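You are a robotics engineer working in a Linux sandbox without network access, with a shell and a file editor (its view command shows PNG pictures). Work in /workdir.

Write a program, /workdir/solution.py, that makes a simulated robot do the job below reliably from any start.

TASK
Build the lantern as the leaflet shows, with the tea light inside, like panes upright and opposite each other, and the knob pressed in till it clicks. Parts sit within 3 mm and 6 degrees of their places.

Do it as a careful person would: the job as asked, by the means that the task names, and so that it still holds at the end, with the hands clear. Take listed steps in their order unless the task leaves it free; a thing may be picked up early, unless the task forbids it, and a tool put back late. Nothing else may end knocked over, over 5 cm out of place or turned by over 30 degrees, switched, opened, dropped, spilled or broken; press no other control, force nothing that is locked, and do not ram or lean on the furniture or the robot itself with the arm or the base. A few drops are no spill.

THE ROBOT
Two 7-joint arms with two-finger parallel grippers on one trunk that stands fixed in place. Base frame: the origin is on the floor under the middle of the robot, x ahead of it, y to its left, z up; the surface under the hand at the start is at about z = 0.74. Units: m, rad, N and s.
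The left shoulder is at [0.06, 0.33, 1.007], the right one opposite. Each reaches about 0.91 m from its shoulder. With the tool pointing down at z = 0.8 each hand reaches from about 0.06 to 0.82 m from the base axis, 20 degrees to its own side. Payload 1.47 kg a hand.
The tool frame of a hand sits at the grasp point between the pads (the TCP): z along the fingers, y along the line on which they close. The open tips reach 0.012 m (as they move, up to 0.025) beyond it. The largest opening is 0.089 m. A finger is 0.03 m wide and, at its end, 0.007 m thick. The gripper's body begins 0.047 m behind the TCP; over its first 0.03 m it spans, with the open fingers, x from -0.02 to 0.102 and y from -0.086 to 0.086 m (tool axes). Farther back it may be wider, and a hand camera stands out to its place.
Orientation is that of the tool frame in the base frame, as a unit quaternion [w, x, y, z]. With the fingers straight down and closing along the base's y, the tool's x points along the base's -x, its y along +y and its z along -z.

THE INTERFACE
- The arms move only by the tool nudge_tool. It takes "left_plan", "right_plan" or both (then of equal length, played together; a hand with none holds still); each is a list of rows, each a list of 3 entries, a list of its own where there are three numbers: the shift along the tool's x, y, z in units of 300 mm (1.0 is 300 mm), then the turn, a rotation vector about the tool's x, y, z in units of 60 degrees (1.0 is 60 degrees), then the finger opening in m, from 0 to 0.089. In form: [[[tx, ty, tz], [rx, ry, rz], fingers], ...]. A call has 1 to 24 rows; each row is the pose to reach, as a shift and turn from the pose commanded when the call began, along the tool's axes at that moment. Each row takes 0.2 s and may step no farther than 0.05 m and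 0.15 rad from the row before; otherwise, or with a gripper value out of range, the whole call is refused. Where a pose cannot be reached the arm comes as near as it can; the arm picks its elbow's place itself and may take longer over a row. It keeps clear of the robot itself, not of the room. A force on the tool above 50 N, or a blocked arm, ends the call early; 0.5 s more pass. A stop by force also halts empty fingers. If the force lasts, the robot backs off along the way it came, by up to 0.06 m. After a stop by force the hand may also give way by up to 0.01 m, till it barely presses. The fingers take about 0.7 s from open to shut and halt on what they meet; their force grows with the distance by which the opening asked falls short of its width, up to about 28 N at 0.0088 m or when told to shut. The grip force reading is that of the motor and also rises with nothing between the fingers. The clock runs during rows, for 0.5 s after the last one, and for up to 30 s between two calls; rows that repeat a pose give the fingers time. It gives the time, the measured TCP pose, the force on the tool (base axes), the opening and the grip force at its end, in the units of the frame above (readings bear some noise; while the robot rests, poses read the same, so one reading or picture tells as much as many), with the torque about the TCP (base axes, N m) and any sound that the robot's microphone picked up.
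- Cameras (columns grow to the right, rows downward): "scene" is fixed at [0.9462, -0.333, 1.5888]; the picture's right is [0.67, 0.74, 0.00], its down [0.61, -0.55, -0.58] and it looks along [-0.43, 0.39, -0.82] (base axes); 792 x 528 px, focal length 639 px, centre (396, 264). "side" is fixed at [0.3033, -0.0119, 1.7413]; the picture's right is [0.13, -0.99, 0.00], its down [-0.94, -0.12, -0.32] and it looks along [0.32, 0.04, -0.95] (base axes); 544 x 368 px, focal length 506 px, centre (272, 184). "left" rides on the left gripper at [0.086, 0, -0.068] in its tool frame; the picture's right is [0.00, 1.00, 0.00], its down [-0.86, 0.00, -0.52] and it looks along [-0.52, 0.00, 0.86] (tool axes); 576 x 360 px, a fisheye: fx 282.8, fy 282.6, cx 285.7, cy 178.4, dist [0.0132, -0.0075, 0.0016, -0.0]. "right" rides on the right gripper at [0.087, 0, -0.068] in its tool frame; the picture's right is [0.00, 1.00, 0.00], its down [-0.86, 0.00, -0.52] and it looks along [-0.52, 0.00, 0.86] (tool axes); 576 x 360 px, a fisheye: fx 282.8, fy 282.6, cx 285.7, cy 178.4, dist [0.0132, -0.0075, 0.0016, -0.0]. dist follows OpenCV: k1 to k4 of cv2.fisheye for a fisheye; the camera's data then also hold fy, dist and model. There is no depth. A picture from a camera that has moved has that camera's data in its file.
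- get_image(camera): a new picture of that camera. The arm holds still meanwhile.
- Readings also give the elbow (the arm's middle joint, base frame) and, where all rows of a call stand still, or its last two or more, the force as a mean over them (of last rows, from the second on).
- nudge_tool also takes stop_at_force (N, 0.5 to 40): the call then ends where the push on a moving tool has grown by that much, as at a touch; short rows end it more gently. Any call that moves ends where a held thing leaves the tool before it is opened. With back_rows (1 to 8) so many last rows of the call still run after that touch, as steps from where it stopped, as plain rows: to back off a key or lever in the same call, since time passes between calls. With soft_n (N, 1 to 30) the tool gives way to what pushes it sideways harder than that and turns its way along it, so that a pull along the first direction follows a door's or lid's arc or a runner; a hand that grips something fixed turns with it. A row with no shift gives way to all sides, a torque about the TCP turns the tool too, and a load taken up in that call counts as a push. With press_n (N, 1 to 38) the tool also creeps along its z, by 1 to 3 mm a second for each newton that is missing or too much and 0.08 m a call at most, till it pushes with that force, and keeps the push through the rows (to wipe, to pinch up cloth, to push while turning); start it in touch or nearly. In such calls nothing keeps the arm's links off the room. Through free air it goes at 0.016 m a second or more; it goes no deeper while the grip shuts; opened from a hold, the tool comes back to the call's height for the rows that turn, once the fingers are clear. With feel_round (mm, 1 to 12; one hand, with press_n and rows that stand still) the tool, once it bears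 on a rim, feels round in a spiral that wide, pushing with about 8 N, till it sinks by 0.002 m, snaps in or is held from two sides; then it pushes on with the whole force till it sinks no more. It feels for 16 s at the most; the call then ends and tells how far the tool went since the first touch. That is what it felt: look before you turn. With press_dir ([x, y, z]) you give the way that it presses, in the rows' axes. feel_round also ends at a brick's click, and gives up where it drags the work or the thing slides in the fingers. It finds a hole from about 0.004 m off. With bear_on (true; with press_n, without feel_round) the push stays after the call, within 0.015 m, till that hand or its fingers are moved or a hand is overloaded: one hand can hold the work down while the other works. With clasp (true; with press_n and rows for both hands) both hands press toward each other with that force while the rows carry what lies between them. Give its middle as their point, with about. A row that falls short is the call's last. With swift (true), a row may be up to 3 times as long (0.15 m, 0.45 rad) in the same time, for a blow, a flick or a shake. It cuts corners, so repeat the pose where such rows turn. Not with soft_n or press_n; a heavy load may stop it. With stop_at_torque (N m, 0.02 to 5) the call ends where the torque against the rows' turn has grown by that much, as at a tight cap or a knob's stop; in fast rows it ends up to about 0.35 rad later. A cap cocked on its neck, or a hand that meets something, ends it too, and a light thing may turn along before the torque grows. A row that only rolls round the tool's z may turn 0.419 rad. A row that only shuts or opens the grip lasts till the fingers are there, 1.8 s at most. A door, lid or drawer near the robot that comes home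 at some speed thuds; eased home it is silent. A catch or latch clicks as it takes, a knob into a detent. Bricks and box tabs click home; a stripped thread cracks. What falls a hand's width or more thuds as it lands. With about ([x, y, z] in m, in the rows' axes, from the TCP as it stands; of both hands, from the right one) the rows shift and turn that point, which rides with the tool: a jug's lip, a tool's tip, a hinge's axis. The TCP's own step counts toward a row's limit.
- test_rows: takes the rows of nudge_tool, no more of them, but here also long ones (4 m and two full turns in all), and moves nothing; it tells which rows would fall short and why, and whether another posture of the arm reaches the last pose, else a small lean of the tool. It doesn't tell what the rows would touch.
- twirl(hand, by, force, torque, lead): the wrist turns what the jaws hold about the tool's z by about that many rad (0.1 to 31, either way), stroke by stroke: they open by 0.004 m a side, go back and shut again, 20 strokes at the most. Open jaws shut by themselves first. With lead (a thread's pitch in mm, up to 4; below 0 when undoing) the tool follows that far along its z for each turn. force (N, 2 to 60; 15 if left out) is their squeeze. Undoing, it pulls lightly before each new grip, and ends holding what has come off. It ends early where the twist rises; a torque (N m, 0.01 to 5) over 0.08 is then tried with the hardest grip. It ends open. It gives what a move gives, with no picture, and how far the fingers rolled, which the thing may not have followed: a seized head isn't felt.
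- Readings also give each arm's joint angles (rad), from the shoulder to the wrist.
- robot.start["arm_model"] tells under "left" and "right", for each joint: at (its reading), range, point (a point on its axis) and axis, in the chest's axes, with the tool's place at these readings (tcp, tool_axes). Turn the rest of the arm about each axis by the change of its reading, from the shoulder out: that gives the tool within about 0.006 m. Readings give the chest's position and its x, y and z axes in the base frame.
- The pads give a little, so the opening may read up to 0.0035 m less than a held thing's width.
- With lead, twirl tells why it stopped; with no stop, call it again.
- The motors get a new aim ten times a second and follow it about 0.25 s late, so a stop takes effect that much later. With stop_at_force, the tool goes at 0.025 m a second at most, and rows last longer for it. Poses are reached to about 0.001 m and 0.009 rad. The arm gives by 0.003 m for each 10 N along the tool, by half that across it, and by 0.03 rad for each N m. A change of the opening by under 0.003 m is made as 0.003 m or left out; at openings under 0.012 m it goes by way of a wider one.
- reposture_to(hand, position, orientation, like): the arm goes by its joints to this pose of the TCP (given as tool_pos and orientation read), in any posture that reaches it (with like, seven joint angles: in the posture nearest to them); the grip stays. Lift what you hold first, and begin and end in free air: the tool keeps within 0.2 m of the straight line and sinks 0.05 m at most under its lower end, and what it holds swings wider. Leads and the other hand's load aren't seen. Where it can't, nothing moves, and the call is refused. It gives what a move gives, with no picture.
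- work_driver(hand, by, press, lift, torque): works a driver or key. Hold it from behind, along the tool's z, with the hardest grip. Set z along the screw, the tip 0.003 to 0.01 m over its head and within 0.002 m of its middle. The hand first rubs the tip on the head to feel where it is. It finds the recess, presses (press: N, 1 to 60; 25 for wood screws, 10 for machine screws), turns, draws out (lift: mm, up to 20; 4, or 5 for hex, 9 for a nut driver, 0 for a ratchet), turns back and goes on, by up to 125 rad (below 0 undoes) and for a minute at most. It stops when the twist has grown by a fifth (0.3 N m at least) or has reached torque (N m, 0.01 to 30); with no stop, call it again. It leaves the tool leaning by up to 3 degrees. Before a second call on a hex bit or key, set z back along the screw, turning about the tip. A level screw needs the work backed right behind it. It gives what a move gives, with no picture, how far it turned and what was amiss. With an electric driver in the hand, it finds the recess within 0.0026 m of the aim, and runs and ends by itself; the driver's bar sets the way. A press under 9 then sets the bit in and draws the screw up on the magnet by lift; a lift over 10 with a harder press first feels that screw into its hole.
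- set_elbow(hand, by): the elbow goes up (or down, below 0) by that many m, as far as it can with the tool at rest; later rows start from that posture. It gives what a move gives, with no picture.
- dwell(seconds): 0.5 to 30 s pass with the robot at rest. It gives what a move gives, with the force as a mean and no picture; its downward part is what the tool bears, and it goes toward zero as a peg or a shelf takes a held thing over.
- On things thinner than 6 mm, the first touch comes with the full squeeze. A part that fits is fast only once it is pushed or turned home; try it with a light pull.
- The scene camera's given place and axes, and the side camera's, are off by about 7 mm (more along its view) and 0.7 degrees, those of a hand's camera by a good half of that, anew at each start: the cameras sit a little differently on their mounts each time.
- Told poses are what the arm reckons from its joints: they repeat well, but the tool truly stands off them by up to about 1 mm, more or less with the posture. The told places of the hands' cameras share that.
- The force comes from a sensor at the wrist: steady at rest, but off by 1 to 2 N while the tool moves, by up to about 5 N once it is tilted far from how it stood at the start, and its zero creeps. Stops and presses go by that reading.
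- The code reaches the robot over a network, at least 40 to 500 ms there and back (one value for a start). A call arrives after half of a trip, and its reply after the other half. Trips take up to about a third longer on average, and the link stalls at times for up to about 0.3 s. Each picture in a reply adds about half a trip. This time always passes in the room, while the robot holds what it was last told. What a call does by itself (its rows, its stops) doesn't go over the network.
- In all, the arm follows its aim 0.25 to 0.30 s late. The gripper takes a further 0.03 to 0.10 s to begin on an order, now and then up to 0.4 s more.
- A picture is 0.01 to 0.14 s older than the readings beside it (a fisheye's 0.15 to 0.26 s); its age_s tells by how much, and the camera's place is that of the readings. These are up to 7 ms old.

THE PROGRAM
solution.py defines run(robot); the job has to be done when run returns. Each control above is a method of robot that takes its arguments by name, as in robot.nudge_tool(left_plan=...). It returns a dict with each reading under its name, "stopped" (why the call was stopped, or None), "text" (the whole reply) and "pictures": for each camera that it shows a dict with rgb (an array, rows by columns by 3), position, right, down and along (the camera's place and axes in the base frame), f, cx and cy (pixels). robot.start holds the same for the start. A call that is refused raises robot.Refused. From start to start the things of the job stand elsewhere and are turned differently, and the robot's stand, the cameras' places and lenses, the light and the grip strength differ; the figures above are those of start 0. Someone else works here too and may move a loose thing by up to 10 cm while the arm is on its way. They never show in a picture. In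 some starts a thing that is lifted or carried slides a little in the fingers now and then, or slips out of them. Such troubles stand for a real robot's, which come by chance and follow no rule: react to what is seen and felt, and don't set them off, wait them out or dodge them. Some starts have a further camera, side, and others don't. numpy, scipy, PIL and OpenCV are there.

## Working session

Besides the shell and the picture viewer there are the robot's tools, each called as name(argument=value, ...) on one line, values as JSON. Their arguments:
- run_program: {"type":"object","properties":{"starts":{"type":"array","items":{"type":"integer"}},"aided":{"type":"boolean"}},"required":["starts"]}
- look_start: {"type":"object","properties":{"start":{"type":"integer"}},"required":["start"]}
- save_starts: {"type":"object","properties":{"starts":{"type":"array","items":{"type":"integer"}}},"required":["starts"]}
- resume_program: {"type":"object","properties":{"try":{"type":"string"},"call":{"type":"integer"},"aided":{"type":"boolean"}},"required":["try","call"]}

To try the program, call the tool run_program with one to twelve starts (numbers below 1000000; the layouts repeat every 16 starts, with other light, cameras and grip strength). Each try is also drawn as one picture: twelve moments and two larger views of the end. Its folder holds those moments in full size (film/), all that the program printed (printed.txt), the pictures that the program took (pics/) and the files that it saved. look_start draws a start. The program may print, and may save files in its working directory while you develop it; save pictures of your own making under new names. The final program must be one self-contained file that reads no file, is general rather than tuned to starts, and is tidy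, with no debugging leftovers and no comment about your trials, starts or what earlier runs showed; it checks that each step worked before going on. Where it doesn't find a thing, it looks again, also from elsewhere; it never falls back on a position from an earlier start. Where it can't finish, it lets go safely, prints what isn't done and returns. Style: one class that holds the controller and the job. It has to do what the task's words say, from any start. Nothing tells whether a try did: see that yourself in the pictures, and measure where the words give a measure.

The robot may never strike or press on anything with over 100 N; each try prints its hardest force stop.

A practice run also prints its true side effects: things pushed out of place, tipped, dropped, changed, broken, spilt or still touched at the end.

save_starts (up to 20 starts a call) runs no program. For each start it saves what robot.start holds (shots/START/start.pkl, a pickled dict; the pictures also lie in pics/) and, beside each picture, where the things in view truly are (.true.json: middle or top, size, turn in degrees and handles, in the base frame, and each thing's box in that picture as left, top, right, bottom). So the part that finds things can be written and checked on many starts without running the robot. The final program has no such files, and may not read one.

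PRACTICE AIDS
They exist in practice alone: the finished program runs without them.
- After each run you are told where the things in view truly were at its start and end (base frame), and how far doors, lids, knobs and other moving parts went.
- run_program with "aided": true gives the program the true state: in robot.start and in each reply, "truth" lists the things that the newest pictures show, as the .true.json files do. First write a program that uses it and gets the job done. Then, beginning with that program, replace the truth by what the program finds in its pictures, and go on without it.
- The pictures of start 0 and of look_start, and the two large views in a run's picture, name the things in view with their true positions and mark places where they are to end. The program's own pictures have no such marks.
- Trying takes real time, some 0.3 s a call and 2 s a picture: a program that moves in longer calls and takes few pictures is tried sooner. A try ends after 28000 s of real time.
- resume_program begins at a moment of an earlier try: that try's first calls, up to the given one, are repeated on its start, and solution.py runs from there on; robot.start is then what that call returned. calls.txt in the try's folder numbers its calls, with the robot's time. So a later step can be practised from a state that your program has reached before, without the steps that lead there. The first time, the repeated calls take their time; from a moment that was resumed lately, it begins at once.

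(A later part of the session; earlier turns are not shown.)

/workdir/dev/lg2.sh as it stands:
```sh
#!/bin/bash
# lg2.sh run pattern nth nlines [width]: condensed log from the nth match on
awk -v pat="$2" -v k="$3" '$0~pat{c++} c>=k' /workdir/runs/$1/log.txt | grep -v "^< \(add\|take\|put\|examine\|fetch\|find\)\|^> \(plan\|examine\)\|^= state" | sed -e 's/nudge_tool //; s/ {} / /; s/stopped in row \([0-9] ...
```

run_program(starts=[74,78,79,72,73,75,76,77], aided=true)

```text
start 74: the program ran to its end; ended at 1205 s after 497 calls; force stops 0; side effects: none; picture: runs/024_start74/film.png
truly, at the start (base frame, m): lantern base middle [0.701, -0.018, 0.747], turned 11.0 degrees; grooved post middle [0.686, 0.357, 0.808], turned 85.0 degrees; grooved post middle [0.681, 0.306, 0.808], turned 175.0 degrees; grooved post middle [0.677, 0.254, 0.808], turned 85.0 degrees; grooved post middle [0.672, 0.202, 0.808], turned 175.0 degrees; battery tea light middle [0.521, 0.084, 0.76], turned -157.0 degrees; red star pane middle [0.584, -0.146, 0.797], turned 21.0 degrees; green tree pane middle [0.62, -0.239, 0.797], turned 21.0 degrees; red star pane middle [0.602, -0.193, 0.797], turned 21.0 degrees; green tree pane middle [0.638, -0.286, 0.797], turned 21.0 degrees; top frame middle [0.523, 0.309, 0.757], turned -101.0 degrees; lantern roof middle [0.557, -0.013, 0.76], turned -53.0 degrees; brass knob middle [0.565, 0.173, 0.747], turned 116.0 degrees; frame rest middle [0.523, 0.309, 0.747], turned -101.0 degrees; post block middle [0.677, 0.254, 0.748], turned -95.0 degrees; pane block middle [0.611, -0.215, 0.751], turned -69.0 degrees
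truly, at the end (base frame, m): lantern base middle [0.468, -0.048, 0.747], turned 39.0 degrees; grooved post middle [0.409, -0.042, 0.806], turned 38.0 degrees; grooved post middle [0.474, 0.011, 0.806], turned -141.0 degrees; grooved post middle [0.461, -0.108, 0.807], turned 41.0 degrees; grooved post middle [0.527, -0.055, 0.807], turned 129.0 degrees; battery tea light middle [0.469, -0.048, 0.765], turned 179.0 degrees; red star pane middle [0.494, -0.081, 0.806], turned 38.0 degrees; green tree pane middle [0.501, -0.023, 0.806], turned 128.0 degrees; red star pane middle [0.442, -0.015, 0.806], turned 38.0 degrees; green tree pane middle [0.435, -0.075, 0.806], turned 129.0 degrees; top frame middle [0.468, -0.049, 0.863], turned -141.0 degrees; lantern roof middle [0.468, -0.048, 0.88], turned -51.0 degrees; brass knob middle [0.468, -0.048, 0.909], turned 159.0 degrees; frame rest middle [0.523, 0.309, 0.747], turned -101.0 degrees
height 0.7
placed tea light 0.78 [ 0.5 -0.5 -0.8]
height 0.3
placed post 0.93 [-0.1  0.   0.4]
height 0.6
placed post 0.92 [-0.8 -0.2 -0.3]
height 1.7
placed post 0.94 [-0.9 -0.5  0.2]
Setback: the post slipped out of the fingers.
Setback: the post could not be grasped as it lay.
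height 0.8
placed post 0.93 [-0.6  0.4 -0.2]
height -1.2
placed red pane 0.68 [-1.8  0.5  0.2]
height -0.7
placed red pane 0.58 [-1.5 -0.2  0.5]
height -1.0
placed green pane 0.83 [ 0.7 -1.3  3. ]
height -1.0
placed green pane 0.78 [ 0.3  0.6 -1.1]
height 1.3
placed frame 0.81 [-0.6 -0.7 -0.2]
height -0.2
placed roof 0.92 [ 0.7  0.2 -0.3]
knob 11 [ 1.  -0.1] 2.9
placed knob 0.9 [0.4 0.4 3.8]
The lantern is built.
real 1357 cpu 162

start 78: the program ran to its end; ended at 1818 s after 886 calls; force stops 2, the hardest at 52 N; side effects: none; picture: runs/024_start78/film.png
truly, at the start (base frame, m): lantern base middle [0.678, 0.006, 0.747], turned -32.0 degrees; grooved post middle [0.633, 0.339, 0.808], turned 88.0 degrees; grooved post middle [0.631, 0.287, 0.808], turned 178.0 degrees; grooved post middle [0.628, 0.235, 0.808], turned 88.0 degrees; grooved post middle [0.626, 0.183, 0.808], turned 178.0 degrees; battery tea light middle [0.534, 0.109, 0.76], turned -34.0 degrees; red star pane middle [0.702, -0.223, 0.797], turned 2.0 degrees; green tree pane middle [0.706, -0.323, 0.797], turned 2.0 degrees; red star pane middle [0.704, -0.273, 0.797], turned 2.0 degrees; green tree pane middle [0.708, -0.373, 0.797], turned 2.0 degrees; top frame middle [0.482, 0.258, 0.757], turned -54.0 degrees; lantern roof middle [0.548, -0.236, 0.76], turned -56.0 degrees; brass knob middle [0.721, 0.278, 0.747], turned 81.0 degrees; frame rest middle [0.482, 0.258, 0.747], turned -54.0 degrees; post block middle [0.628, 0.235, 0.748], turned -92.0 degrees
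truly, at the end (base frame, m): lantern base middle [0.524, -0.026, 0.747], turned -37.0 degrees; grooved post middle [0.466, -0.034, 0.806], turned -37.0 degrees; grooved post middle [0.516, 0.033, 0.806], turned -124.0 degrees; grooved post middle [0.533, -0.085, 0.806], turned 52.0 degrees; grooved post middle [0.583, -0.035, 0.766], turned 130.0 degrees; battery tea light middle [0.525, -0.027, 0.765], turned -36.0 degrees; red star pane middle [0.599, -0.023, 0.755], turned 39.0 degrees; green tree pane middle [0.706, -0.323, 0.797], turned 2.0 degrees; red star pane middle [0.704, -0.273, 0.797], turned 2.0 degrees; green tree pane middle [0.708, -0.373, 0.797], turned 2.0 degrees; top frame middle [0.482, 0.258, 0.757], turned -54.0 degrees; lantern roof middle [0.548, -0.236, 0.76], turned -56.0 degrees; brass knob middle [0.721, 0.278, 0.747], turned 81.0 degrees; frame rest middle [0.482, 0.258, 0.747], turned -54.0 degrees
height 0.8
placed tea light 0.76 [ 0.1 -0.5 -0.9]
height 0.4
placed post 0.92 [-0.2  0.2  0. ]
height 1.3
placed post 0.93 [ 0.1  0.3 -0.8]
height 6.5
height 1.0
placed post 0.92 [-0.2 -0.4  0.4]
height 1.0
placed post 0.93 [-0.4  0.2  0.4]
Setback: the red pane slipped out of the fingers.
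Setback: the fingers did not close on the post.
Setback: the fingers did not close on the post.
Setback: the fingers did not close on the post.
Setback: the fingers did not close on the post.
height 11.4
height 11.8
height 11.4
height 10.7
height 10.2
height 11.1
height 11.0
height 9.2
height 9.8
height 10.0
Setback: the post does not go in.
height 10.8
height 10.7
height 11.0
height 10.3
height 10.4
height 11.9
height 10.6
height 10.0
height 11.0
height 10.3
Setback: the post does not go in.
Setback: the post is not where it was seen.
height 0.5
placed post 0.95 [-0.  -0.2 -0.2]
Setback: the post is not where it was seen.
height 0.8
placed post 0.88 [-0.3  0.3  0.1]
height 10.1
height 14.0
height 8.2
height 7.1
height 5.3
height 9.6
height 14.6
height 15.7
height 17.2
height 13.8
Setback: the post does not go in.
height 12.4
height 13.9
height 15.4
height 12.8
height 12.4
height 16.6
height 15.1
height 11.8
height 15.7
height 12.9
Setback: the post does not go in.
Not done: post, red pane, red pane, green pane, green pane, frame, roof, knob, click of the knob.
real 2083 cpu 207

start 79: the program ran to its end; ended at 1077 s after 472 calls; force stops 0; side effects: none; picture: runs/024_start79/film.png
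truly, at the start (base frame, m): lantern base middle [0.549, 0.171, 0.747], turned 88.0 degrees; grooved post middle [0.749, 0.432, 0.808], turned 86.0 degrees; grooved post middle [0.745, 0.38, 0.808], turned 176.0 degrees; grooved post middle [0.742, 0.328, 0.808], turned 86.0 degrees; grooved post middle [0.738, 0.276, 0.808], turned 176.0 degrees; battery tea light middle [0.526, -0.091, 0.76], turned 161.0 degrees; red star pane middle [0.706, 0.054, 0.797], turned -4.0 degrees; green tree pane middle [0.699, -0.046, 0.797], turned -4.0 degrees; red star pane middle [0.702, 0.004, 0.797], turned -4.0 degrees; green tree pane middle [0.695, -0.096, 0.797], turned -4.0 degrees; top frame middle [0.534, 0.356, 0.757], turned -93.0 degrees; lantern roof middle [0.66, -0.215, 0.76], turned 20.0 degrees; brass knob middle [0.639, 0.346, 0.747], turned 124.0 degrees; frame rest middle [0.534, 0.356, 0.747], turned -93.0 degrees
truly, at the end (base frame, m): lantern base middle [0.48, 0.096, 0.747], turned 88.0 degrees; grooved post middle [0.437, 0.056, 0.807], turned -2.0 degrees; grooved post middle [0.44, 0.14, 0.806], turned -92.0 degrees; grooved post middle [0.521, 0.053, 0.806], turned 89.0 degrees; grooved post middle [0.524, 0.137, 0.807], turned 178.0 degrees; battery tea light middle [0.478, 0.096, 0.769], turned -160.0 degrees; red star pane middle [0.479, 0.054, 0.806], turned -2.0 degrees; green tree pane middle [0.439, 0.098, 0.806], turned 88.0 degrees; red star pane middle [0.482, 0.138, 0.806], turned -2.0 degrees; green tree pane middle [0.523, 0.095, 0.806], turned 88.0 degrees; top frame middle [0.481, 0.096, 0.863], turned -92.0 degrees; lantern roof middle [0.48, 0.097, 0.88], turned 88.0 degrees; brass knob middle [0.48, 0.097, 0.909], turned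 -122.0 degrees; frame rest middle [0.534, 0.356, 0.747], turned -93.0 degrees
height 8.3
height 1.6
placed tea light 0.48 [-1.7  0.7  2. ]
height 0.6
placed post 0.93 [ 0.1 -0.1 -0.1]
height 0.3
placed post 0.93 [-0.3 -0.6  0.2]
height 6.1
height 0.2
placed post 0.92 [-0.3 -0.5  0.1]
height 0.3
placed post 0.92 [ 0.  -0.4  0.4]
height -0.5
placed red pane 0.79 [ 0.1 -0.8  0.7]
height -0.8
placed red pane 0.6 [-0.8  0.3  0.3]
height -0.5
placed green pane 0.69 [ 0.2 -0.8 -0. ]
height -1.0
placed green pane 0.44 [ 0.3  1.2 -1.9]
Setback: the frame slipped out of the fingers.
height 1.2
placed frame 0.72 [ 0.9  0.3 -0.3]
height -0.4
placed roof 0.83 [ 0.3  0.6 -0.3]
knob 11 [0.  2.1] 4.5
knob 14 [-0.3  2.3] 3.7
knob 17 [1.8 8. ] -4.7
placed knob 0.77 [0.7 3.5 2.5]
The lantern is built.
real 1256 cpu 116

start 72: the program ran to its end; ended at 1745 s after 746 calls; force stops 0; side effects: lantern post is still touched; picture: runs/024_start72/film.png
truly, at the start (base frame, m): lantern base middle [0.562, 0.026, 0.747], turned 98.0 degrees; grooved post middle [0.625, 0.353, 0.808], turned 121.0 degrees; grooved post middle [0.652, 0.308, 0.808], turned -149.0 degrees; grooved post middle [0.678, 0.263, 0.808], turned 121.0 degrees; grooved post middle [0.705, 0.218, 0.808], turned -149.0 degrees; battery tea light middle [0.46, -0.102, 0.76], turned 7.0 degrees; red star pane middle [0.654, -0.166, 0.797], turned -8.0 degrees; green tree pane middle [0.641, -0.265, 0.797], turned -8.0 degrees; red star pane middle [0.647, -0.216, 0.797], turned -8.0 degrees; green tree pane middle [0.634, -0.315, 0.797], turned -8.0 degrees; top frame middle [0.495, 0.298, 0.757], turned -84.0 degrees; lantern roof middle [0.484, -0.259, 0.76], turned 139.0 degrees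; brass knob middle [0.695, 0.115, 0.747], turned -172.0 degrees; frame rest middle [0.495, 0.298, 0.747], turned -84.0 degrees; pane block middle [0.644, -0.239, 0.751], turned -98.0 degrees; post block middle [0.678, 0.263, 0.748], turned -59.0 degrees
truly, at the end (base frame, m): lantern base middle [0.56, 0.032, 0.747], turned 100.0 degrees; grooved post middle [0.525, -0.016, 0.806], turned 10.0 degrees; grooved post middle [0.512, 0.067, 0.822], turned -79.0 degrees; grooved post middle [0.608, -0.002, 0.806], turned 100.0 degrees; grooved post middle [0.594, 0.081, 0.806], turned -170.0 degrees; battery tea light middle [0.56, 0.032, 0.765], turned 39.0 degrees; red star pane middle [0.566, -0.015, 0.806], turned 0.0 degrees; green tree pane middle [0.641, -0.265, 0.797], turned -8.0 degrees; red star pane middle [0.501, 0.066, 0.755], turned -35.0 degrees; green tree pane middle [0.634, -0.315, 0.797], turned -8.0 degrees; top frame middle [0.495, 0.298, 0.757], turned -84.0 degrees; lantern roof middle [0.484, -0.259, 0.76], turned 139.0 degrees; brass knob middle [0.695, 0.115, 0.747], turned -172.0 degrees; frame rest middle [0.495, 0.298, 0.747], turned -84.0 degrees; post block middle [0.678, 0.263, 0.748], turned -59.0 degrees; pane block middle [0.644, -0.239, 0.751], turned -98.0 degrees
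Setback: the tea light is not where it was seen.
height 0.5
placed tea light 0.79 [-0.1 -0.3 -0.8]
height 1.0
placed post 0.93 [0.1 0.3 0.1]
Setback: the post slipped out of the fingers.
height 0.9
placed post 0.96 [-0.4  0.2  0. ]
height 6.7
height 3.3
placed post 0.91 [-0.3 -0.9  0.4]
height 1.1
placed post 0.91 [-0.   0.5 -0. ]
height -1.4
placed red pane 0.39 [ 0.6 -0.7 -0.3]
height -0.6
placed red pane 0.55 [2.  0.6 3.9]
Setback: the red pane is not where it was seen.
Setback: the lantern is not where it was seen.
height 0.3
placed post 0.85 [ 0.1 -0.3 -1.1]
Setback: the post is not where it was seen.
height 0.9
placed post 0.64 [-0.3  0.2  0.8]
Setback: the post is not where it was seen.
height 11.4
height 4.3
placed post 0.4 [-0.7  0.5  5. ]
Setback: the left hand has no clear way.
height 11.7
height 11.2
height 11.5
height 11.6
height 10.9
height 11.6
height 11.4
height 11.5
height 11.3
height 10.4
Setback: the post does not go in.
height 11.9
height 10.9
height 10.8
height 10.7
height 11.1
height 10.8
height 11.0
height 10.9
height 11.0
height 10.1
Setback: the post does not go in.
Setback: the left hand has no clear way.
Setback: the left hand has no clear way.
Setback: the left hand has no clear way.
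Setback: the left hand has no clear way.
Setback: the left hand has no clear way.
Setback: the left hand has no clear way.
While standing back: the left hand has no clear way.
Not done: post, post, red pane, green pane, green pane, frame, roof, knob, click of the knob.
real 2042 cpu 265

start 73: the program ran to its end; ended at 1008 s after 398 calls; force stops 0; side effects: none; picture: runs/024_start73/film.png
truly, at the start (base frame, m): lantern base middle [0.551, -0.069, 0.747], turned -178.0 degrees; grooved post middle [0.71, 0.322, 0.808], turned 82.0 degrees; grooved post middle [0.703, 0.271, 0.808], turned 172.0 degrees; grooved post middle [0.696, 0.219, 0.808], turned 82.0 degrees; grooved post middle [0.689, 0.168, 0.808], turned 172.0 degrees; battery tea light middle [0.801, 0.176, 0.76], turned -74.0 degrees; red star pane middle [0.686, -0.211, 0.797], turned 15.0 degrees; green tree pane middle [0.713, -0.307, 0.797], turned 15.0 degrees; red star pane middle [0.7, -0.259, 0.797], turned 15.0 degrees; green tree pane middle [0.726, -0.356, 0.797], turned 15.0 degrees; top frame middle [0.558, 0.182, 0.757], turned -97.0 degrees; lantern roof middle [0.51, -0.221, 0.76], turned -6.0 degrees; brass knob middle [0.764, 0.032, 0.747], turned -180.0 degrees; frame rest middle [0.558, 0.182, 0.747], turned -97.0 degrees; post block middle [0.696, 0.219, 0.748], turned -98.0 degrees
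truly, at the end (base frame, m): lantern base middle [0.552, -0.068, 0.747], turned -178.0 degrees; grooved post middle [0.508, -0.028, 0.806], turned -88.0 degrees; grooved post middle [0.596, -0.109, 0.806], turned 91.0 degrees; grooved post middle [0.511, -0.112, 0.806], turned 3.0 degrees; grooved post middle [0.593, -0.025, 0.806], turned -176.0 degrees; battery tea light middle [0.553, -0.068, 0.765], turned -67.0 degrees; red star pane middle [0.554, -0.11, 0.806], turned 2.0 degrees; green tree pane middle [0.51, -0.07, 0.806], turned 92.0 degrees; red star pane middle [0.55, -0.027, 0.806], turned 2.0 degrees; green tree pane middle [0.594, -0.067, 0.806], turned 92.0 degrees; top frame middle [0.552, -0.069, 0.862], turned -88.0 degrees; lantern roof middle [0.553, -0.068, 0.88], turned 2.0 degrees; brass knob middle [0.553, -0.068, 0.909], turned -132.0 degrees
height 1.5
placed tea light 0.8 [ 0.7  0.4 -0.7]
height 0.8
placed post 0.91 [-0.3 -0.  -1.4]
height 1.3
placed post 0.96 [ 0.2  0.5 -0.3]
height 1.3
placed post 0.9 [-0.1 -0.1  0.8]
height 0.7
placed post 0.95 [-0.5  0.6 -0.1]
height -1.2
placed red pane 0.71 [-1.3 -1.1  0.5]
height -0.8
placed red pane 0.56 [0.5 1.  0.3]
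height -1.0
placed green pane 0.89 [ 0.3 -0.4  0.2]
height -0.5
placed green pane 0.75 [1.  0.2 0.3]
height 1.1
placed frame 0.74 [ 0.4 -0.9  0.1]
height -0.0
placed roof 0.92 [ 1.3 -0.4 -0.6]
knob 11 [0.4 0.2] 4.5
knob 14 [0.2 0.3] 4.1
knob 17 [0.1 0.5] 3.1
placed knob 0.8 [ 1.2 -0.6  3. ]
The lantern is built.
real 1222 cpu 105

start 75: the program ran to its end; ended at 851 s after 391 calls; force stops 0; side effects: none; picture: runs/024_start75/film.png
truly, at the start (base frame, m): lantern base middle [0.498, 0.058, 0.747], turned 139.0 degrees; grooved post middle [0.622, 0.408, 0.808], turned 113.0 degrees; grooved post middle [0.643, 0.36, 0.808], turned -157.0 degrees; grooved post middle [0.663, 0.312, 0.808], turned 113.0 degrees; grooved post middle [0.683, 0.264, 0.808], turned -157.0 degrees; battery tea light middle [0.519, -0.075, 0.76], turned 166.0 degrees; red star pane middle [0.641, -0.109, 0.797], turned 21.0 degrees; green tree pane middle [0.676, -0.203, 0.797], turned 21.0 degrees; red star pane middle [0.659, -0.156, 0.797], turned 21.0 degrees; green tree pane middle [0.694, -0.25, 0.797], turned 21.0 degrees; top frame middle [0.491, 0.263, 0.757], turned -96.0 degrees; lantern roof middle [0.504, -0.163, 0.76], turned 76.0 degrees; brass knob middle [0.681, 0.003, 0.747], turned 102.0 degrees
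truly, at the end (base frame, m): lantern base middle [0.498, 0.058, 0.747], turned 139.0 degrees; grooved post middle [0.439, 0.054, 0.806], turned -41.0 degrees; grooved post middle [0.494, 0.118, 0.806], turned -131.0 degrees; grooved post middle [0.502, -0.001, 0.806], turned 50.0 degrees; grooved post middle [0.558, 0.062, 0.806], turned 140.0 degrees; battery tea light middle [0.499, 0.059, 0.765], turned 168.0 degrees; red star pane middle [0.53, 0.03, 0.806], turned 49.0 degrees; green tree pane middle [0.527, 0.09, 0.806], turned 139.0 degrees; red star pane middle [0.466, 0.086, 0.806], turned 49.0 degrees; green tree pane middle [0.471, 0.026, 0.806], turned 139.0 degrees; top frame middle [0.499, 0.058, 0.862], turned -131.0 degrees; lantern roof middle [0.499, 0.058, 0.88], turned 139.0 degrees; brass knob middle [0.499, 0.057, 0.909], turned 136.0 degrees; frame rest middle [0.491, 0.263, 0.747], turned -96.0 degrees
Setback: the tea light is not where it was seen.
height 1.0
placed tea light 0.87 [ 0.7 -0.7 -0.6]
height 0.7
placed post 0.92 [-0.3 -0.4  0.2]
height 0.9
placed post 0.92 [ 0.3 -0.5  0.3]
height 1.4
placed post 0.9 [ 0.2 -0.5  0.3]
height 1.1
placed post 0.98 [-0.6 -0.7  0.7]
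height -1.8
placed red pane 0.45 [-0.2 -0.4  0.7]
height -0.6
placed red pane 0.48 [-0.7  1.2  0.9]
height -1.1
placed green pane 0.75 [ 1.4 -0.2  0.3]
height -1.2
placed green pane 0.8 [0.3 1.2 0.3]
height 0.1
placed frame 0.83 [-0.5 -0.4 -0.3]
height -0.1
placed roof 0.96 [-0.8 -1.  -0.4]
knob 11 [ 0.2 -0.7] 4.4
knob 14 [0.3 0.2] 0.9
placed knob 0.82 [-0.6 -0.7  0.7]
The lantern is built.
real 1010 cpu 103

start 76: the program ran to its end; ended at 1197 s after 553 calls; force stops 0; side effects: none; picture: runs/024_start76/film.png
truly, at the start (base frame, m): lantern base middle [0.461, -0.065, 0.747], turned -97.0 degrees; grooved post middle [0.669, 0.334, 0.808], turned 86.0 degrees; grooved post middle [0.665, 0.282, 0.808], turned 176.0 degrees; grooved post middle [0.662, 0.23, 0.808], turned 86.0 degrees; grooved post middle [0.658, 0.178, 0.808], turned 176.0 degrees; battery tea light middle [0.67, -0.015, 0.76], turned -7.0 degrees; red star pane middle [0.6, -0.089, 0.797], turned 0.0 degrees; green tree pane middle [0.6, -0.189, 0.797], turned 0.0 degrees; red star pane middle [0.6, -0.139, 0.797], turned 0.0 degrees; green tree pane middle [0.6, -0.239, 0.797], turned 0.0 degrees; top frame middle [0.453, 0.259, 0.757], turned -111.0 degrees; lantern roof middle [0.433, -0.261, 0.76], turned 157.0 degrees; brass knob middle [0.545, 0.084, 0.747], turned -8.0 degrees; frame rest middle [0.453, 0.259, 0.747], turned -111.0 degrees; post block middle [0.662, 0.23, 0.748], turned -94.0 degrees; pane block middle [0.6, -0.162, 0.751], turned -90.0 degrees
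truly, at the end (base frame, m): lantern base middle [0.463, -0.065, 0.747], turned -97.0 degrees; grooved post middle [0.416, -0.102, 0.806], turned -5.0 degrees; grooved post middle [0.426, -0.018, 0.806], turned -97.0 degrees; grooved post middle [0.5, -0.112, 0.806], turned 83.0 degrees; grooved post middle [0.51, -0.028, 0.806], turned 173.0 degrees; battery tea light middle [0.463, -0.066, 0.765], turned 51.0 degrees; red star pane middle [0.421, -0.06, 0.806], turned 83.0 degrees; green tree pane middle [0.458, -0.107, 0.806], turned -7.0 degrees; red star pane middle [0.504, -0.07, 0.806], turned 83.0 degrees; green tree pane middle [0.468, -0.023, 0.806], turned -7.0 degrees; top frame middle [0.463, -0.066, 0.862], turned 173.0 degrees; lantern roof middle [0.464, -0.066, 0.88], turned 173.0 degrees; brass knob middle [0.464, -0.066, 0.909], turned 94.0 degrees; frame rest middle [0.453, 0.259, 0.747], turned -111.0 degrees
height 1.0
placed tea light 0.73 [-0.1  0.2 -0.2]
height 0.1
placed post 0.93 [ 0.3 -0.2  0.6]
height 1.9
placed post 0.87 [-0.1 -0.1  0.7]
height 1.1
placed post 0.82 [-0.6 -0.2  0.8]
height 1.0
placed post 0.96 [-0.4 -0.2  0.6]
height -0.3
placed red pane 0.67 [-0.1  0.8  0.6]
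height -0.7
placed red pane 0.62 [ 0.1 -0.1 -0.3]
height -1.3
placed green pane 0.56 [-0.5  1.6 -0.3]
height -1.4
placed green pane 0.72 [0.6 0.2 1.3]
height 0.8
placed frame 0.75 [-1.1 -0.8  0.8]
Setback: the roof slipped out of the fingers.
height 0.4
placed roof 0.89 [-0.9 -0.7 -0.5]
knob 11 [-0.4  0. ] 7.6
knob 11 [-0.6  0.5] 7.3
knob 11 [-1.   0.6] 7.4
knob 11 [-1.8  0.2] 8.5
knob 11 [-1.5  0.1] 8.1
knob 11 [-1.6 -0.4] 8.2
knob 11 [-3.9 -0.3] 8.2
knob 11 [-0.1  1.4] 8.3
knob 11 [-2.1  1.3] 7.6
knob 11 [-2.  -3.6] 8.4
Setback: the knob does not go in.
knob 11 [-0.7 -1.3] 9.1
knob 11 [-0.1  0. ] 5.7
knob 14 [0.  0.5] 4.1
knob 17 [-0.1  1. ] 4.3
knob 20 [0.2 1.4] 3.5
placed knob 0.68 [-1.3 -0.8  4.4]
The lantern is built.
real 1705 cpu 146

start 77: the program ran to its end; ended at 1210 s after 531 calls; force stops 0; side effects: none; picture: runs/024_start77/film.png
truly, at the start (base frame, m): lantern base middle [0.522, 0.043, 0.747], turned -131.0 degrees; grooved post middle [0.673, 0.32, 0.808], turned 89.0 degrees; grooved post middle [0.672, 0.268, 0.808], turned 179.0 degrees; grooved post middle [0.671, 0.216, 0.808], turned 89.0 degrees; grooved post middle [0.67, 0.164, 0.808], turned 179.0 degrees; battery tea light middle [0.408, -0.125, 0.76], turned -2.0 degrees; red star pane middle [0.637, -0.263, 0.797], turned 11.0 degrees; green tree pane middle [0.655, -0.361, 0.797], turned 11.0 degrees; red star pane middle [0.646, -0.312, 0.797], turned 11.0 degrees; green tree pane middle [0.665, -0.41, 0.797], turned 11.0 degrees; top frame middle [0.464, 0.25, 0.757], turned -112.0 degrees; lantern roof middle [0.552, -0.107, 0.76], turned 152.0 degrees; brass knob middle [0.577, 0.354, 0.747], turned -168.0 degrees; frame rest middle [0.464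, 0.25, 0.747], turned -112.0 degrees; post block middle [0.671, 0.216, 0.748], turned -91.0 degrees; pane block middle [0.65, -0.335, 0.751], turned -79.0 degrees
truly, at the end (base frame, m): lantern base middle [0.529, 0.073, 0.747], turned -128.0 degrees; grooved post middle [0.47, 0.066, 0.806], turned -37.0 degrees; grooved post middle [0.587, 0.081, 0.806], turned 142.0 degrees; grooved post middle [0.536, 0.014, 0.807], turned 52.0 degrees; grooved post middle [0.521, 0.133, 0.806], turned -127.0 degrees; battery tea light middle [0.529, 0.074, 0.765], turned 32.0 degrees; red star pane middle [0.562, 0.049, 0.806], turned 52.0 degrees; green tree pane middle [0.503, 0.041, 0.806], turned 142.0 degrees; red star pane middle [0.495, 0.099, 0.806], turned 53.0 degrees; green tree pane middle [0.554, 0.107, 0.806], turned 142.0 degrees; top frame middle [0.528, 0.074, 0.863], turned -127.0 degrees; lantern roof middle [0.528, 0.074, 0.88], turned 143.0 degrees; brass knob middle [0.528, 0.074, 0.909], turned 158.0 degrees; frame rest middle [0.464, 0.25, 0.747], turned -112.0 degrees
height 0.7
placed tea light 0.76 [-0.5  0.3 -0.7]
Setback: the post slipped out of the fingers.
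Setback: the post slipped out of the fingers.
height 6.9
height 0.7
placed post 0.91 [-0.1  0.   0.4]
height 2.8
placed post 0.94 [-0.2  0.4  0.3]
height 0.9
placed post 0.97 [-0.1 -0.2  0.6]
height 7.0
height 6.4
height 6.8
height 6.6
height 0.4
placed post 0.89 [-0.7 -0.1  0.3]
height -1.1
placed red pane 0.57 [-0.2 -0.5  0. ]
height -0.8
placed red pane 0.49 [-0.3 -0.3  1.4]
height -0.6
placed green pane 0.71 [ 0.4 -0.1 -0.9]
height -0.7
placed green pane 0.77 [ 0.7 -1.1  1.6]
Setback: no post is to be seen.
height 1.4
placed frame 0.74 [-0.2  1.4  0.4]
height 1.1
placed roof 0.95 [0.  1.8 0.2]
knob 11 [ 1.5 -1. ] 4.5
knob 14 [ 2.2 -1.4] 3.8
knob 17 [ 2.3 -0.7] 3.0
placed knob 0.88 [0.6 1.8 4.3]
The lantern is built.
real 1420 cpu 167
```

```bash
cd /workdir; dev/lg2.sh 024_start78 "> fetch .*red pane" 1 110 160
```

```text
> fetch ['red pane']
#205 left n=23 p=[370.3 540.5 1058.7] w=28.4 F=[0.0, 0.7, 0.4] 
#206 right n=15 p=[701.4 -215.4 900.3] w=88.7 F=[-0.6, 0.8, 0.1] 
#207 #208 right n=23 p=[705. -203. 899.6] w=88.7 F=[-0.2, 0.7, 0.1] 
#209  fit red pane v=2 q=0.90 at [702.2 -221.34 742.91] ERR [0.31 0.54 -2.1] yaw 0.8 tilt 1.2/2
< plan 1.2s ('right', 23, 3, 0, 22, 1, 0)
> take ['red pane']
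#210 right n=3 p=[705. -203.1 899.6] w=22.3 F=[-0.3, 0.6, 0.2] 
#211 right n=14 p=[702.4 -224.3 879.4] w=22.3 F=[-0.7, 0.8, 0.2] 
#212  fit red pane v=1 q=0.75 at [700.74 -222.22 742.97] ERR [-1.29 -0.14 -2.04] yaw 0.8 tilt 1.0/2
 fit red pane v=3 q=0.80 at [702.23 -221.23 743.31] ERR [0.32 0.46 -1.7] yaw 0.6 tilt 1.4/2
#213 right n=2 p=[702.9 -223.8 869.7] w=22.3 F=[-0.5, 0.9, 0.4] 
#214 right n=10 {saf5} p=[702.6 -223.3 839.2] w=22.3 F=[-0.6, 0.6, 0.3] 
#215 right n=3 p=[702.6 -223.3 839.3] w=2.9 F=[-0.5, 0.8, 0.4] 
#216 right n=7 p=[702.4 -223.6 875.2] w=2.9 F=[-0.3, 0.8, -0.1] 
> put ['right', 'red pane']
#217 right n=17 p=[503.6 -17.2 1031.3] w=0.0 F=[-0.4, 0.8, 0.3] stopped in row 12 (right hand): the held thing left the tool; the commanded pose is now th ['hea
Setback: the red pane slipped out of the fingers.
> survey []
#218 right n=22 p=[370.2 -540.4 1059.7] w=0.0 F=[-0.2, 0.9, 0.2] 
#219 right n=17 p=[579.7 -148.4 1007.] w=88.7 F=[-0.7, 0.5, 0.3] 
#220 #221 right n=15 p=[543.9 16.5 972.6] w=88.7 F=[-0.2, 1.1, 0.2] 
#222 #223 right n=16 p=[421.9 51.9 953.2] w=88.7 F=[-0.1, 0.8, 0.7] 
#224 #225 right n=11 p=[403. -53.8 953.4] w=88.7 F=[-0.1, 1.2, 0.5] 
#226 #227 right n=24 p=[476.2 129.9 1011.9] w=88.7 F=[-0.2, 0.8, 0.5] 
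#228 right n=3 p=[478.1 131.1 1006.9] w=88.7 F=[-0.2, 0.7, 0.5] 
#229 > find_lantern []
 fit base+ v=5 q=0.71 at [528.62 -34.92 738.07] ERR [0.62 0.08 -1.9] yaw -0.1 tilt 0.0/0
 fit post v=5 q=0.74 at [541.7 -92.49 751.89] ERR [0.62 0.38 -1.61] yaw 0.5 tilt 0.2/0
 fit post v=5 q=0.58 at [586.47 -21.6 752.36] ERR [1.07 -0.43 -2.3] yaw 1.3 tilt 4.4/4
 fit post v=5 q=0.88 at [515.52 22.93 752.36] ERR [0.35 -0.16 -1.14] yaw -0.9 tilt 0.2/0
 fit post v=5 q=0.96 at [470.37 -47.82 752.26] ERR [0.3 0.16 -1.24] yaw -0.2 tilt 0.1/0
 fit frame v=4 q=0.96 at [483.21 259.23 752.6] ERR [1.21 1.22 -0.9] yaw -0.2 tilt 0.2/0
 fit post v=5 q=0.57 at [586.56 -21.39 752.53] ERR [1.08 -0.3 -2.13] yaw 0.8 tilt 4.4/4
 fit roof v=4 q=0.88 at [548.18 -235.79 744.49] ERR [0.27 0.2 -1.48] yaw 0.3 tilt 0.4/0
 fit post block v=4 q=0.93 at [627.79 236.2 739.94] ERR [-0.32 1.06 -0.06] yaw 0.4 tilt 1.3/0
> take_stock []
 fit red pane v=5 q=0.84 at [568.91 -51.49 751.76] ERR [0.74 0.85 -2.39] yaw 0.6 tilt 4.4/5
 fit red pane v=3 q=0.95 at [702.79 -264.83 745.45] ERR [-0.7 4.86 0.35] yaw -0.7 tilt 3.7/2
 fit red pane v=4 q=0.39 at [666.92 -238.16 744.6] ERR [-37.88 33.9 -0.42] yaw 2.2 tilt 1.4/2
 fit red pane v=5 q=0.87 at [569.01 -51.89 752.12] ERR [0.74 0.62 -2.05] yaw 0.4 tilt 4.6/5
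 fit red pane v=3 q=0.65 at [696.96 -257.67 749.09] ERR [-4.45 12.81 3.96] yaw -17.3 tilt 4.0/2
 fit red pane v=3 q=0.66 at [704.39 -271.63 744.48] ERR [0.35 0.5 -0.53] yaw -0.1 tilt 1.0/2
 fit red pane v=3 q=0.53 at [706.31 -275.75 756.65] ERR [-2.71 8.46 10.18] yaw 3.1 tilt 13.7/2
 fit red pane v=5 q=0.40 at [657.1 -199.46 842.97] ERR [-36.89 29.29 20.55] yaw 19.3 tilt 119.3/2
 fit red pane v=5 q=0.43 at [634.88 -230.9 826.28] ERR [-21. 23.83 21.86] yaw 9.1 tilt 98.2/2
 fit red pane v=5 q=0.86 at [569.01 -51.88 752.12] ERR [0.73 0.62 -2.05] yaw 0.4 tilt 4.6/5
 fit red pane v=5 q=0.86 at [569.01 -51.88 752.13] ERR [0.73 0.62 -2.04] yaw 0.4 tilt 4.6/5
 fit red pane v=5 q=0.86 at [569.01 -51.88 752.13] ERR [0.73 0.62 -2.04] yaw 0.4 tilt 4.6/5
< survey 10.6s 
> fetch ['post']
#230 right n=10 p=[592.6 -2.9 907.7] w=88.7 F=[-0.4, 0.7, -0.2] 
#231 #232 right n=14 p=[568.2 -6.4 907.9] w=88.7 F=[-0.1, 1.0, 0.7] 
#233 #234 right n=12 p=[611. -19.8 905.8] w=88.7 F=[-0.6, 1.1, -0.1] 
#235 #236 right n=24 p=[601.1 -19. 923.1] w=88.7 F=[-0.6, 0.7, -0.6] 
#237 right n=4 p=[602.4 -19.5 908.2] w=88.7 F=[-0.6, 0.4, 0.2] 
#238  fit post v=4 q=0.71 at [585.7 -21.26 752.57] ERR [0.59 -0.1 -2.07] yaw -0.1 tilt 4.1/4
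< plan 1.3s ('left', 69, 18, 0, 0, 4, 0)
> take ['post']
#239 right n=21 p=[369.4 -539.3 1059.9] w=88.7 F=[-0.2, 1.1, 0.0] 
#240 left n=3 p=[370. 540.5 1058.9] w=34.5 F=[0.2, 0.6, 0.6] 
#241 left n=24 p=[579. -12.2 913.8] w=34.5 F=[0.3, 0.4, 0.5] 
#242 left n=4 p=[577.1 -15.5 891.7] w=34.5 F=[0.2, 0.6, 0.6] 
#243  fit post v=1 q=0.84 at [585.11 -21.27 752.57] ERR [-0.11 0.01 -2.08] yaw -0.2 tilt 4.3/4
 fit post v=5 q=0.67 at [585.19 -21.46 752.22] ERR [0.12 -0.13 -2.42] yaw -3.1 tilt 4.2/4
#244 left n=2 p=[577.6 -15.7 881.9] w=34.5 F=[-0.1, 0.5, 0.4] 
#245 left n=11 {saf5} p=[579.5 -17.2 851.8] w=34.5 F=[0.2, 0.6, 1.0] 
#246 left n=3 p=[579.6 -17.2 852.2] w=21.2 F=[0.1, 0.2, 1.5] 
#247 left n=3 p=[579.5 -17. 851.9] w=33.9 F=[0.3, 0.5, 0.8] 
Setback: the fingers did not close on the post.
> survey []
#248 left n=3 p=[579.5 -17. 851.9] w=42.0 F=[0.1, 0.6, 0.7] 
#249 left n=8 p=[576.8 -15.8 901.4] w=42.0 F=[0.0, 0.9, 0.5] 
#250 left n=24 p=[393.4 528.6 1058.8] w=42.0 F=[0.0, 0.6, 0.7] 
#251 left n=4 p=[370.2 539.8 1060.5] w=42.0 F=[0.0, 0.6, 0.6] 
#252 right n=19 p=[627.1 -92.5 1035.6] w=88.7 F=[-0.3, 0.9, 0.5] 
#253 #254 right n=21 p=[596.2 29.9 972.] w=88.7 F=[-0.4, 0.7, 0.2] 
#255 #256 right n=16 p=[479.3 -21.5 951.9] w=88.7 F=[0.3, 1.1, 0.6] 
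#257 #258 right n=12 p=[532.8 71.1 952.5] w=88.7 F=[0.2, 0.8, 0.0] 
#259 #260 right n=24 p=[554. -124.8 986.9] w=88.7 F=[-0.4, 1.0, -0.1] 
#261 right n=8 p=[560.2 -170.2 1008.3] w=88.7 F=[-0.2, 1.0, 0.2] 
#262 > find_lantern []
 fit base+ v=5 q=0.87 at [526.13 -30.42 738.26] ERR [0.13 -0.41 -1.72] yaw 0.1 tilt 0.1/0
 fit post v=5 q=0.86 at [534.38 -88.95 751.59] ERR [0.38 0. -1.91] yaw -0.3 tilt 0.0/0
 fit post v=5 q=0.93 at [517.79 28.65 752.27] ERR [0.73 0.58 -1.23] yaw -1.0 tilt 0.1/0
 fit post v=5 q=0.94 at [466.95 -38.41 752.31] ERR [-0.1 0.52 -1.19] yaw -0.9 tilt 0.1/0
 fit post v=5 q=0.74 at [584.55 -21.64 753.21] ERR [0.64 0.24 -1.51] yaw 0.6 tilt 5.3/5
 fit roof v=5 q=0.88 at [548.05 -235.52 744.68] ERR [0.18 0.38 -1.29] yaw 0.0 tilt 0.7/0
 fit post block v=4 q=0.94 at [628.71 235.72 738.71] moved [0.92 -0.49 -1.23] turned [-0.74 0.19 -0.81]
 fit red pane v=5 q=0.86 at [572.39 -54.79 752.34] ERR [0.35 0.06 -1.89] yaw 0.3 tilt 5.5/5
> take_stock []
< survey 4.7s 
> fetch ['post']
#263 right n=18 p=[576.1 -21.1 909.2] w=88.7 F=[0.0, 1.0, 0.3] 
#264 #265 right n=19 p=[567.1 -6.9 907.8] w=88.7 F=[0.1, 1.2, 0.5] 
#266 #267 right n=15 p=[592. -2.3 908.] w=88.7 F=[-0.3, 0.7, -0.3] 
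#268 #269 right n=21 p=[588. -17.4 909.6] w=88.7 F=[0.3, 1.2, 0.0] 
#270  fit post v=4 q=0.76 at [584.65 -22.07 753.02] ERR [0.67 0.01 -1.72] yaw 0.6 tilt 5.5/5
< plan 1.0s ('left', 20, 18, 0, 0, 6, 0)
> take ['post']
#271 right n=24 p=[492.2 -444.2 1006.9] w=88.7 F=[-0.5, 0.9, 0.0] 
#272 right n=14 p=[370. -539.9 1060.2] w=88.7 F=[0.1, 0.8, 0.2] 
#273 left n=3 p=[370.5 539.7 1060.6] w=33.9 F=[0.1, 0.9, 0.5] 
#274 left n=24 p=[579.3 -0.3 916.3] w=33.9 F=[0.5, 0.5, 0.8] 
#275 left n=5 p=[574.4 -12.9 891.4] w=33.9 F=[0.3, 0.7, 0.7] 
#276  fit post v=1 q=0.81 at [583.55 -21.89 752.96] ERR [-0.36 0.06 -1.77] yaw 0.6 tilt 5.4/5
 fit post v=5 q=0.71 at [583.78 -22.25 752.56] ERR [0.02 -0.08 -2.17] yaw -2.2 tilt 5.4/5
#277 left n=2 p=[574.8 -14.7 881.5] w=33.9 F=[-0.2, 0.7, 0.8] 
#278 left n=10 {saf5} p=[576.7 -15.7 851.9] w=33.9 F=[0.1, 0.7, 0.4] 
#279 left n=3 p=[577. -15.9 852.1] w=21.2 F=[1.3, 0.1, 1.4] 
```

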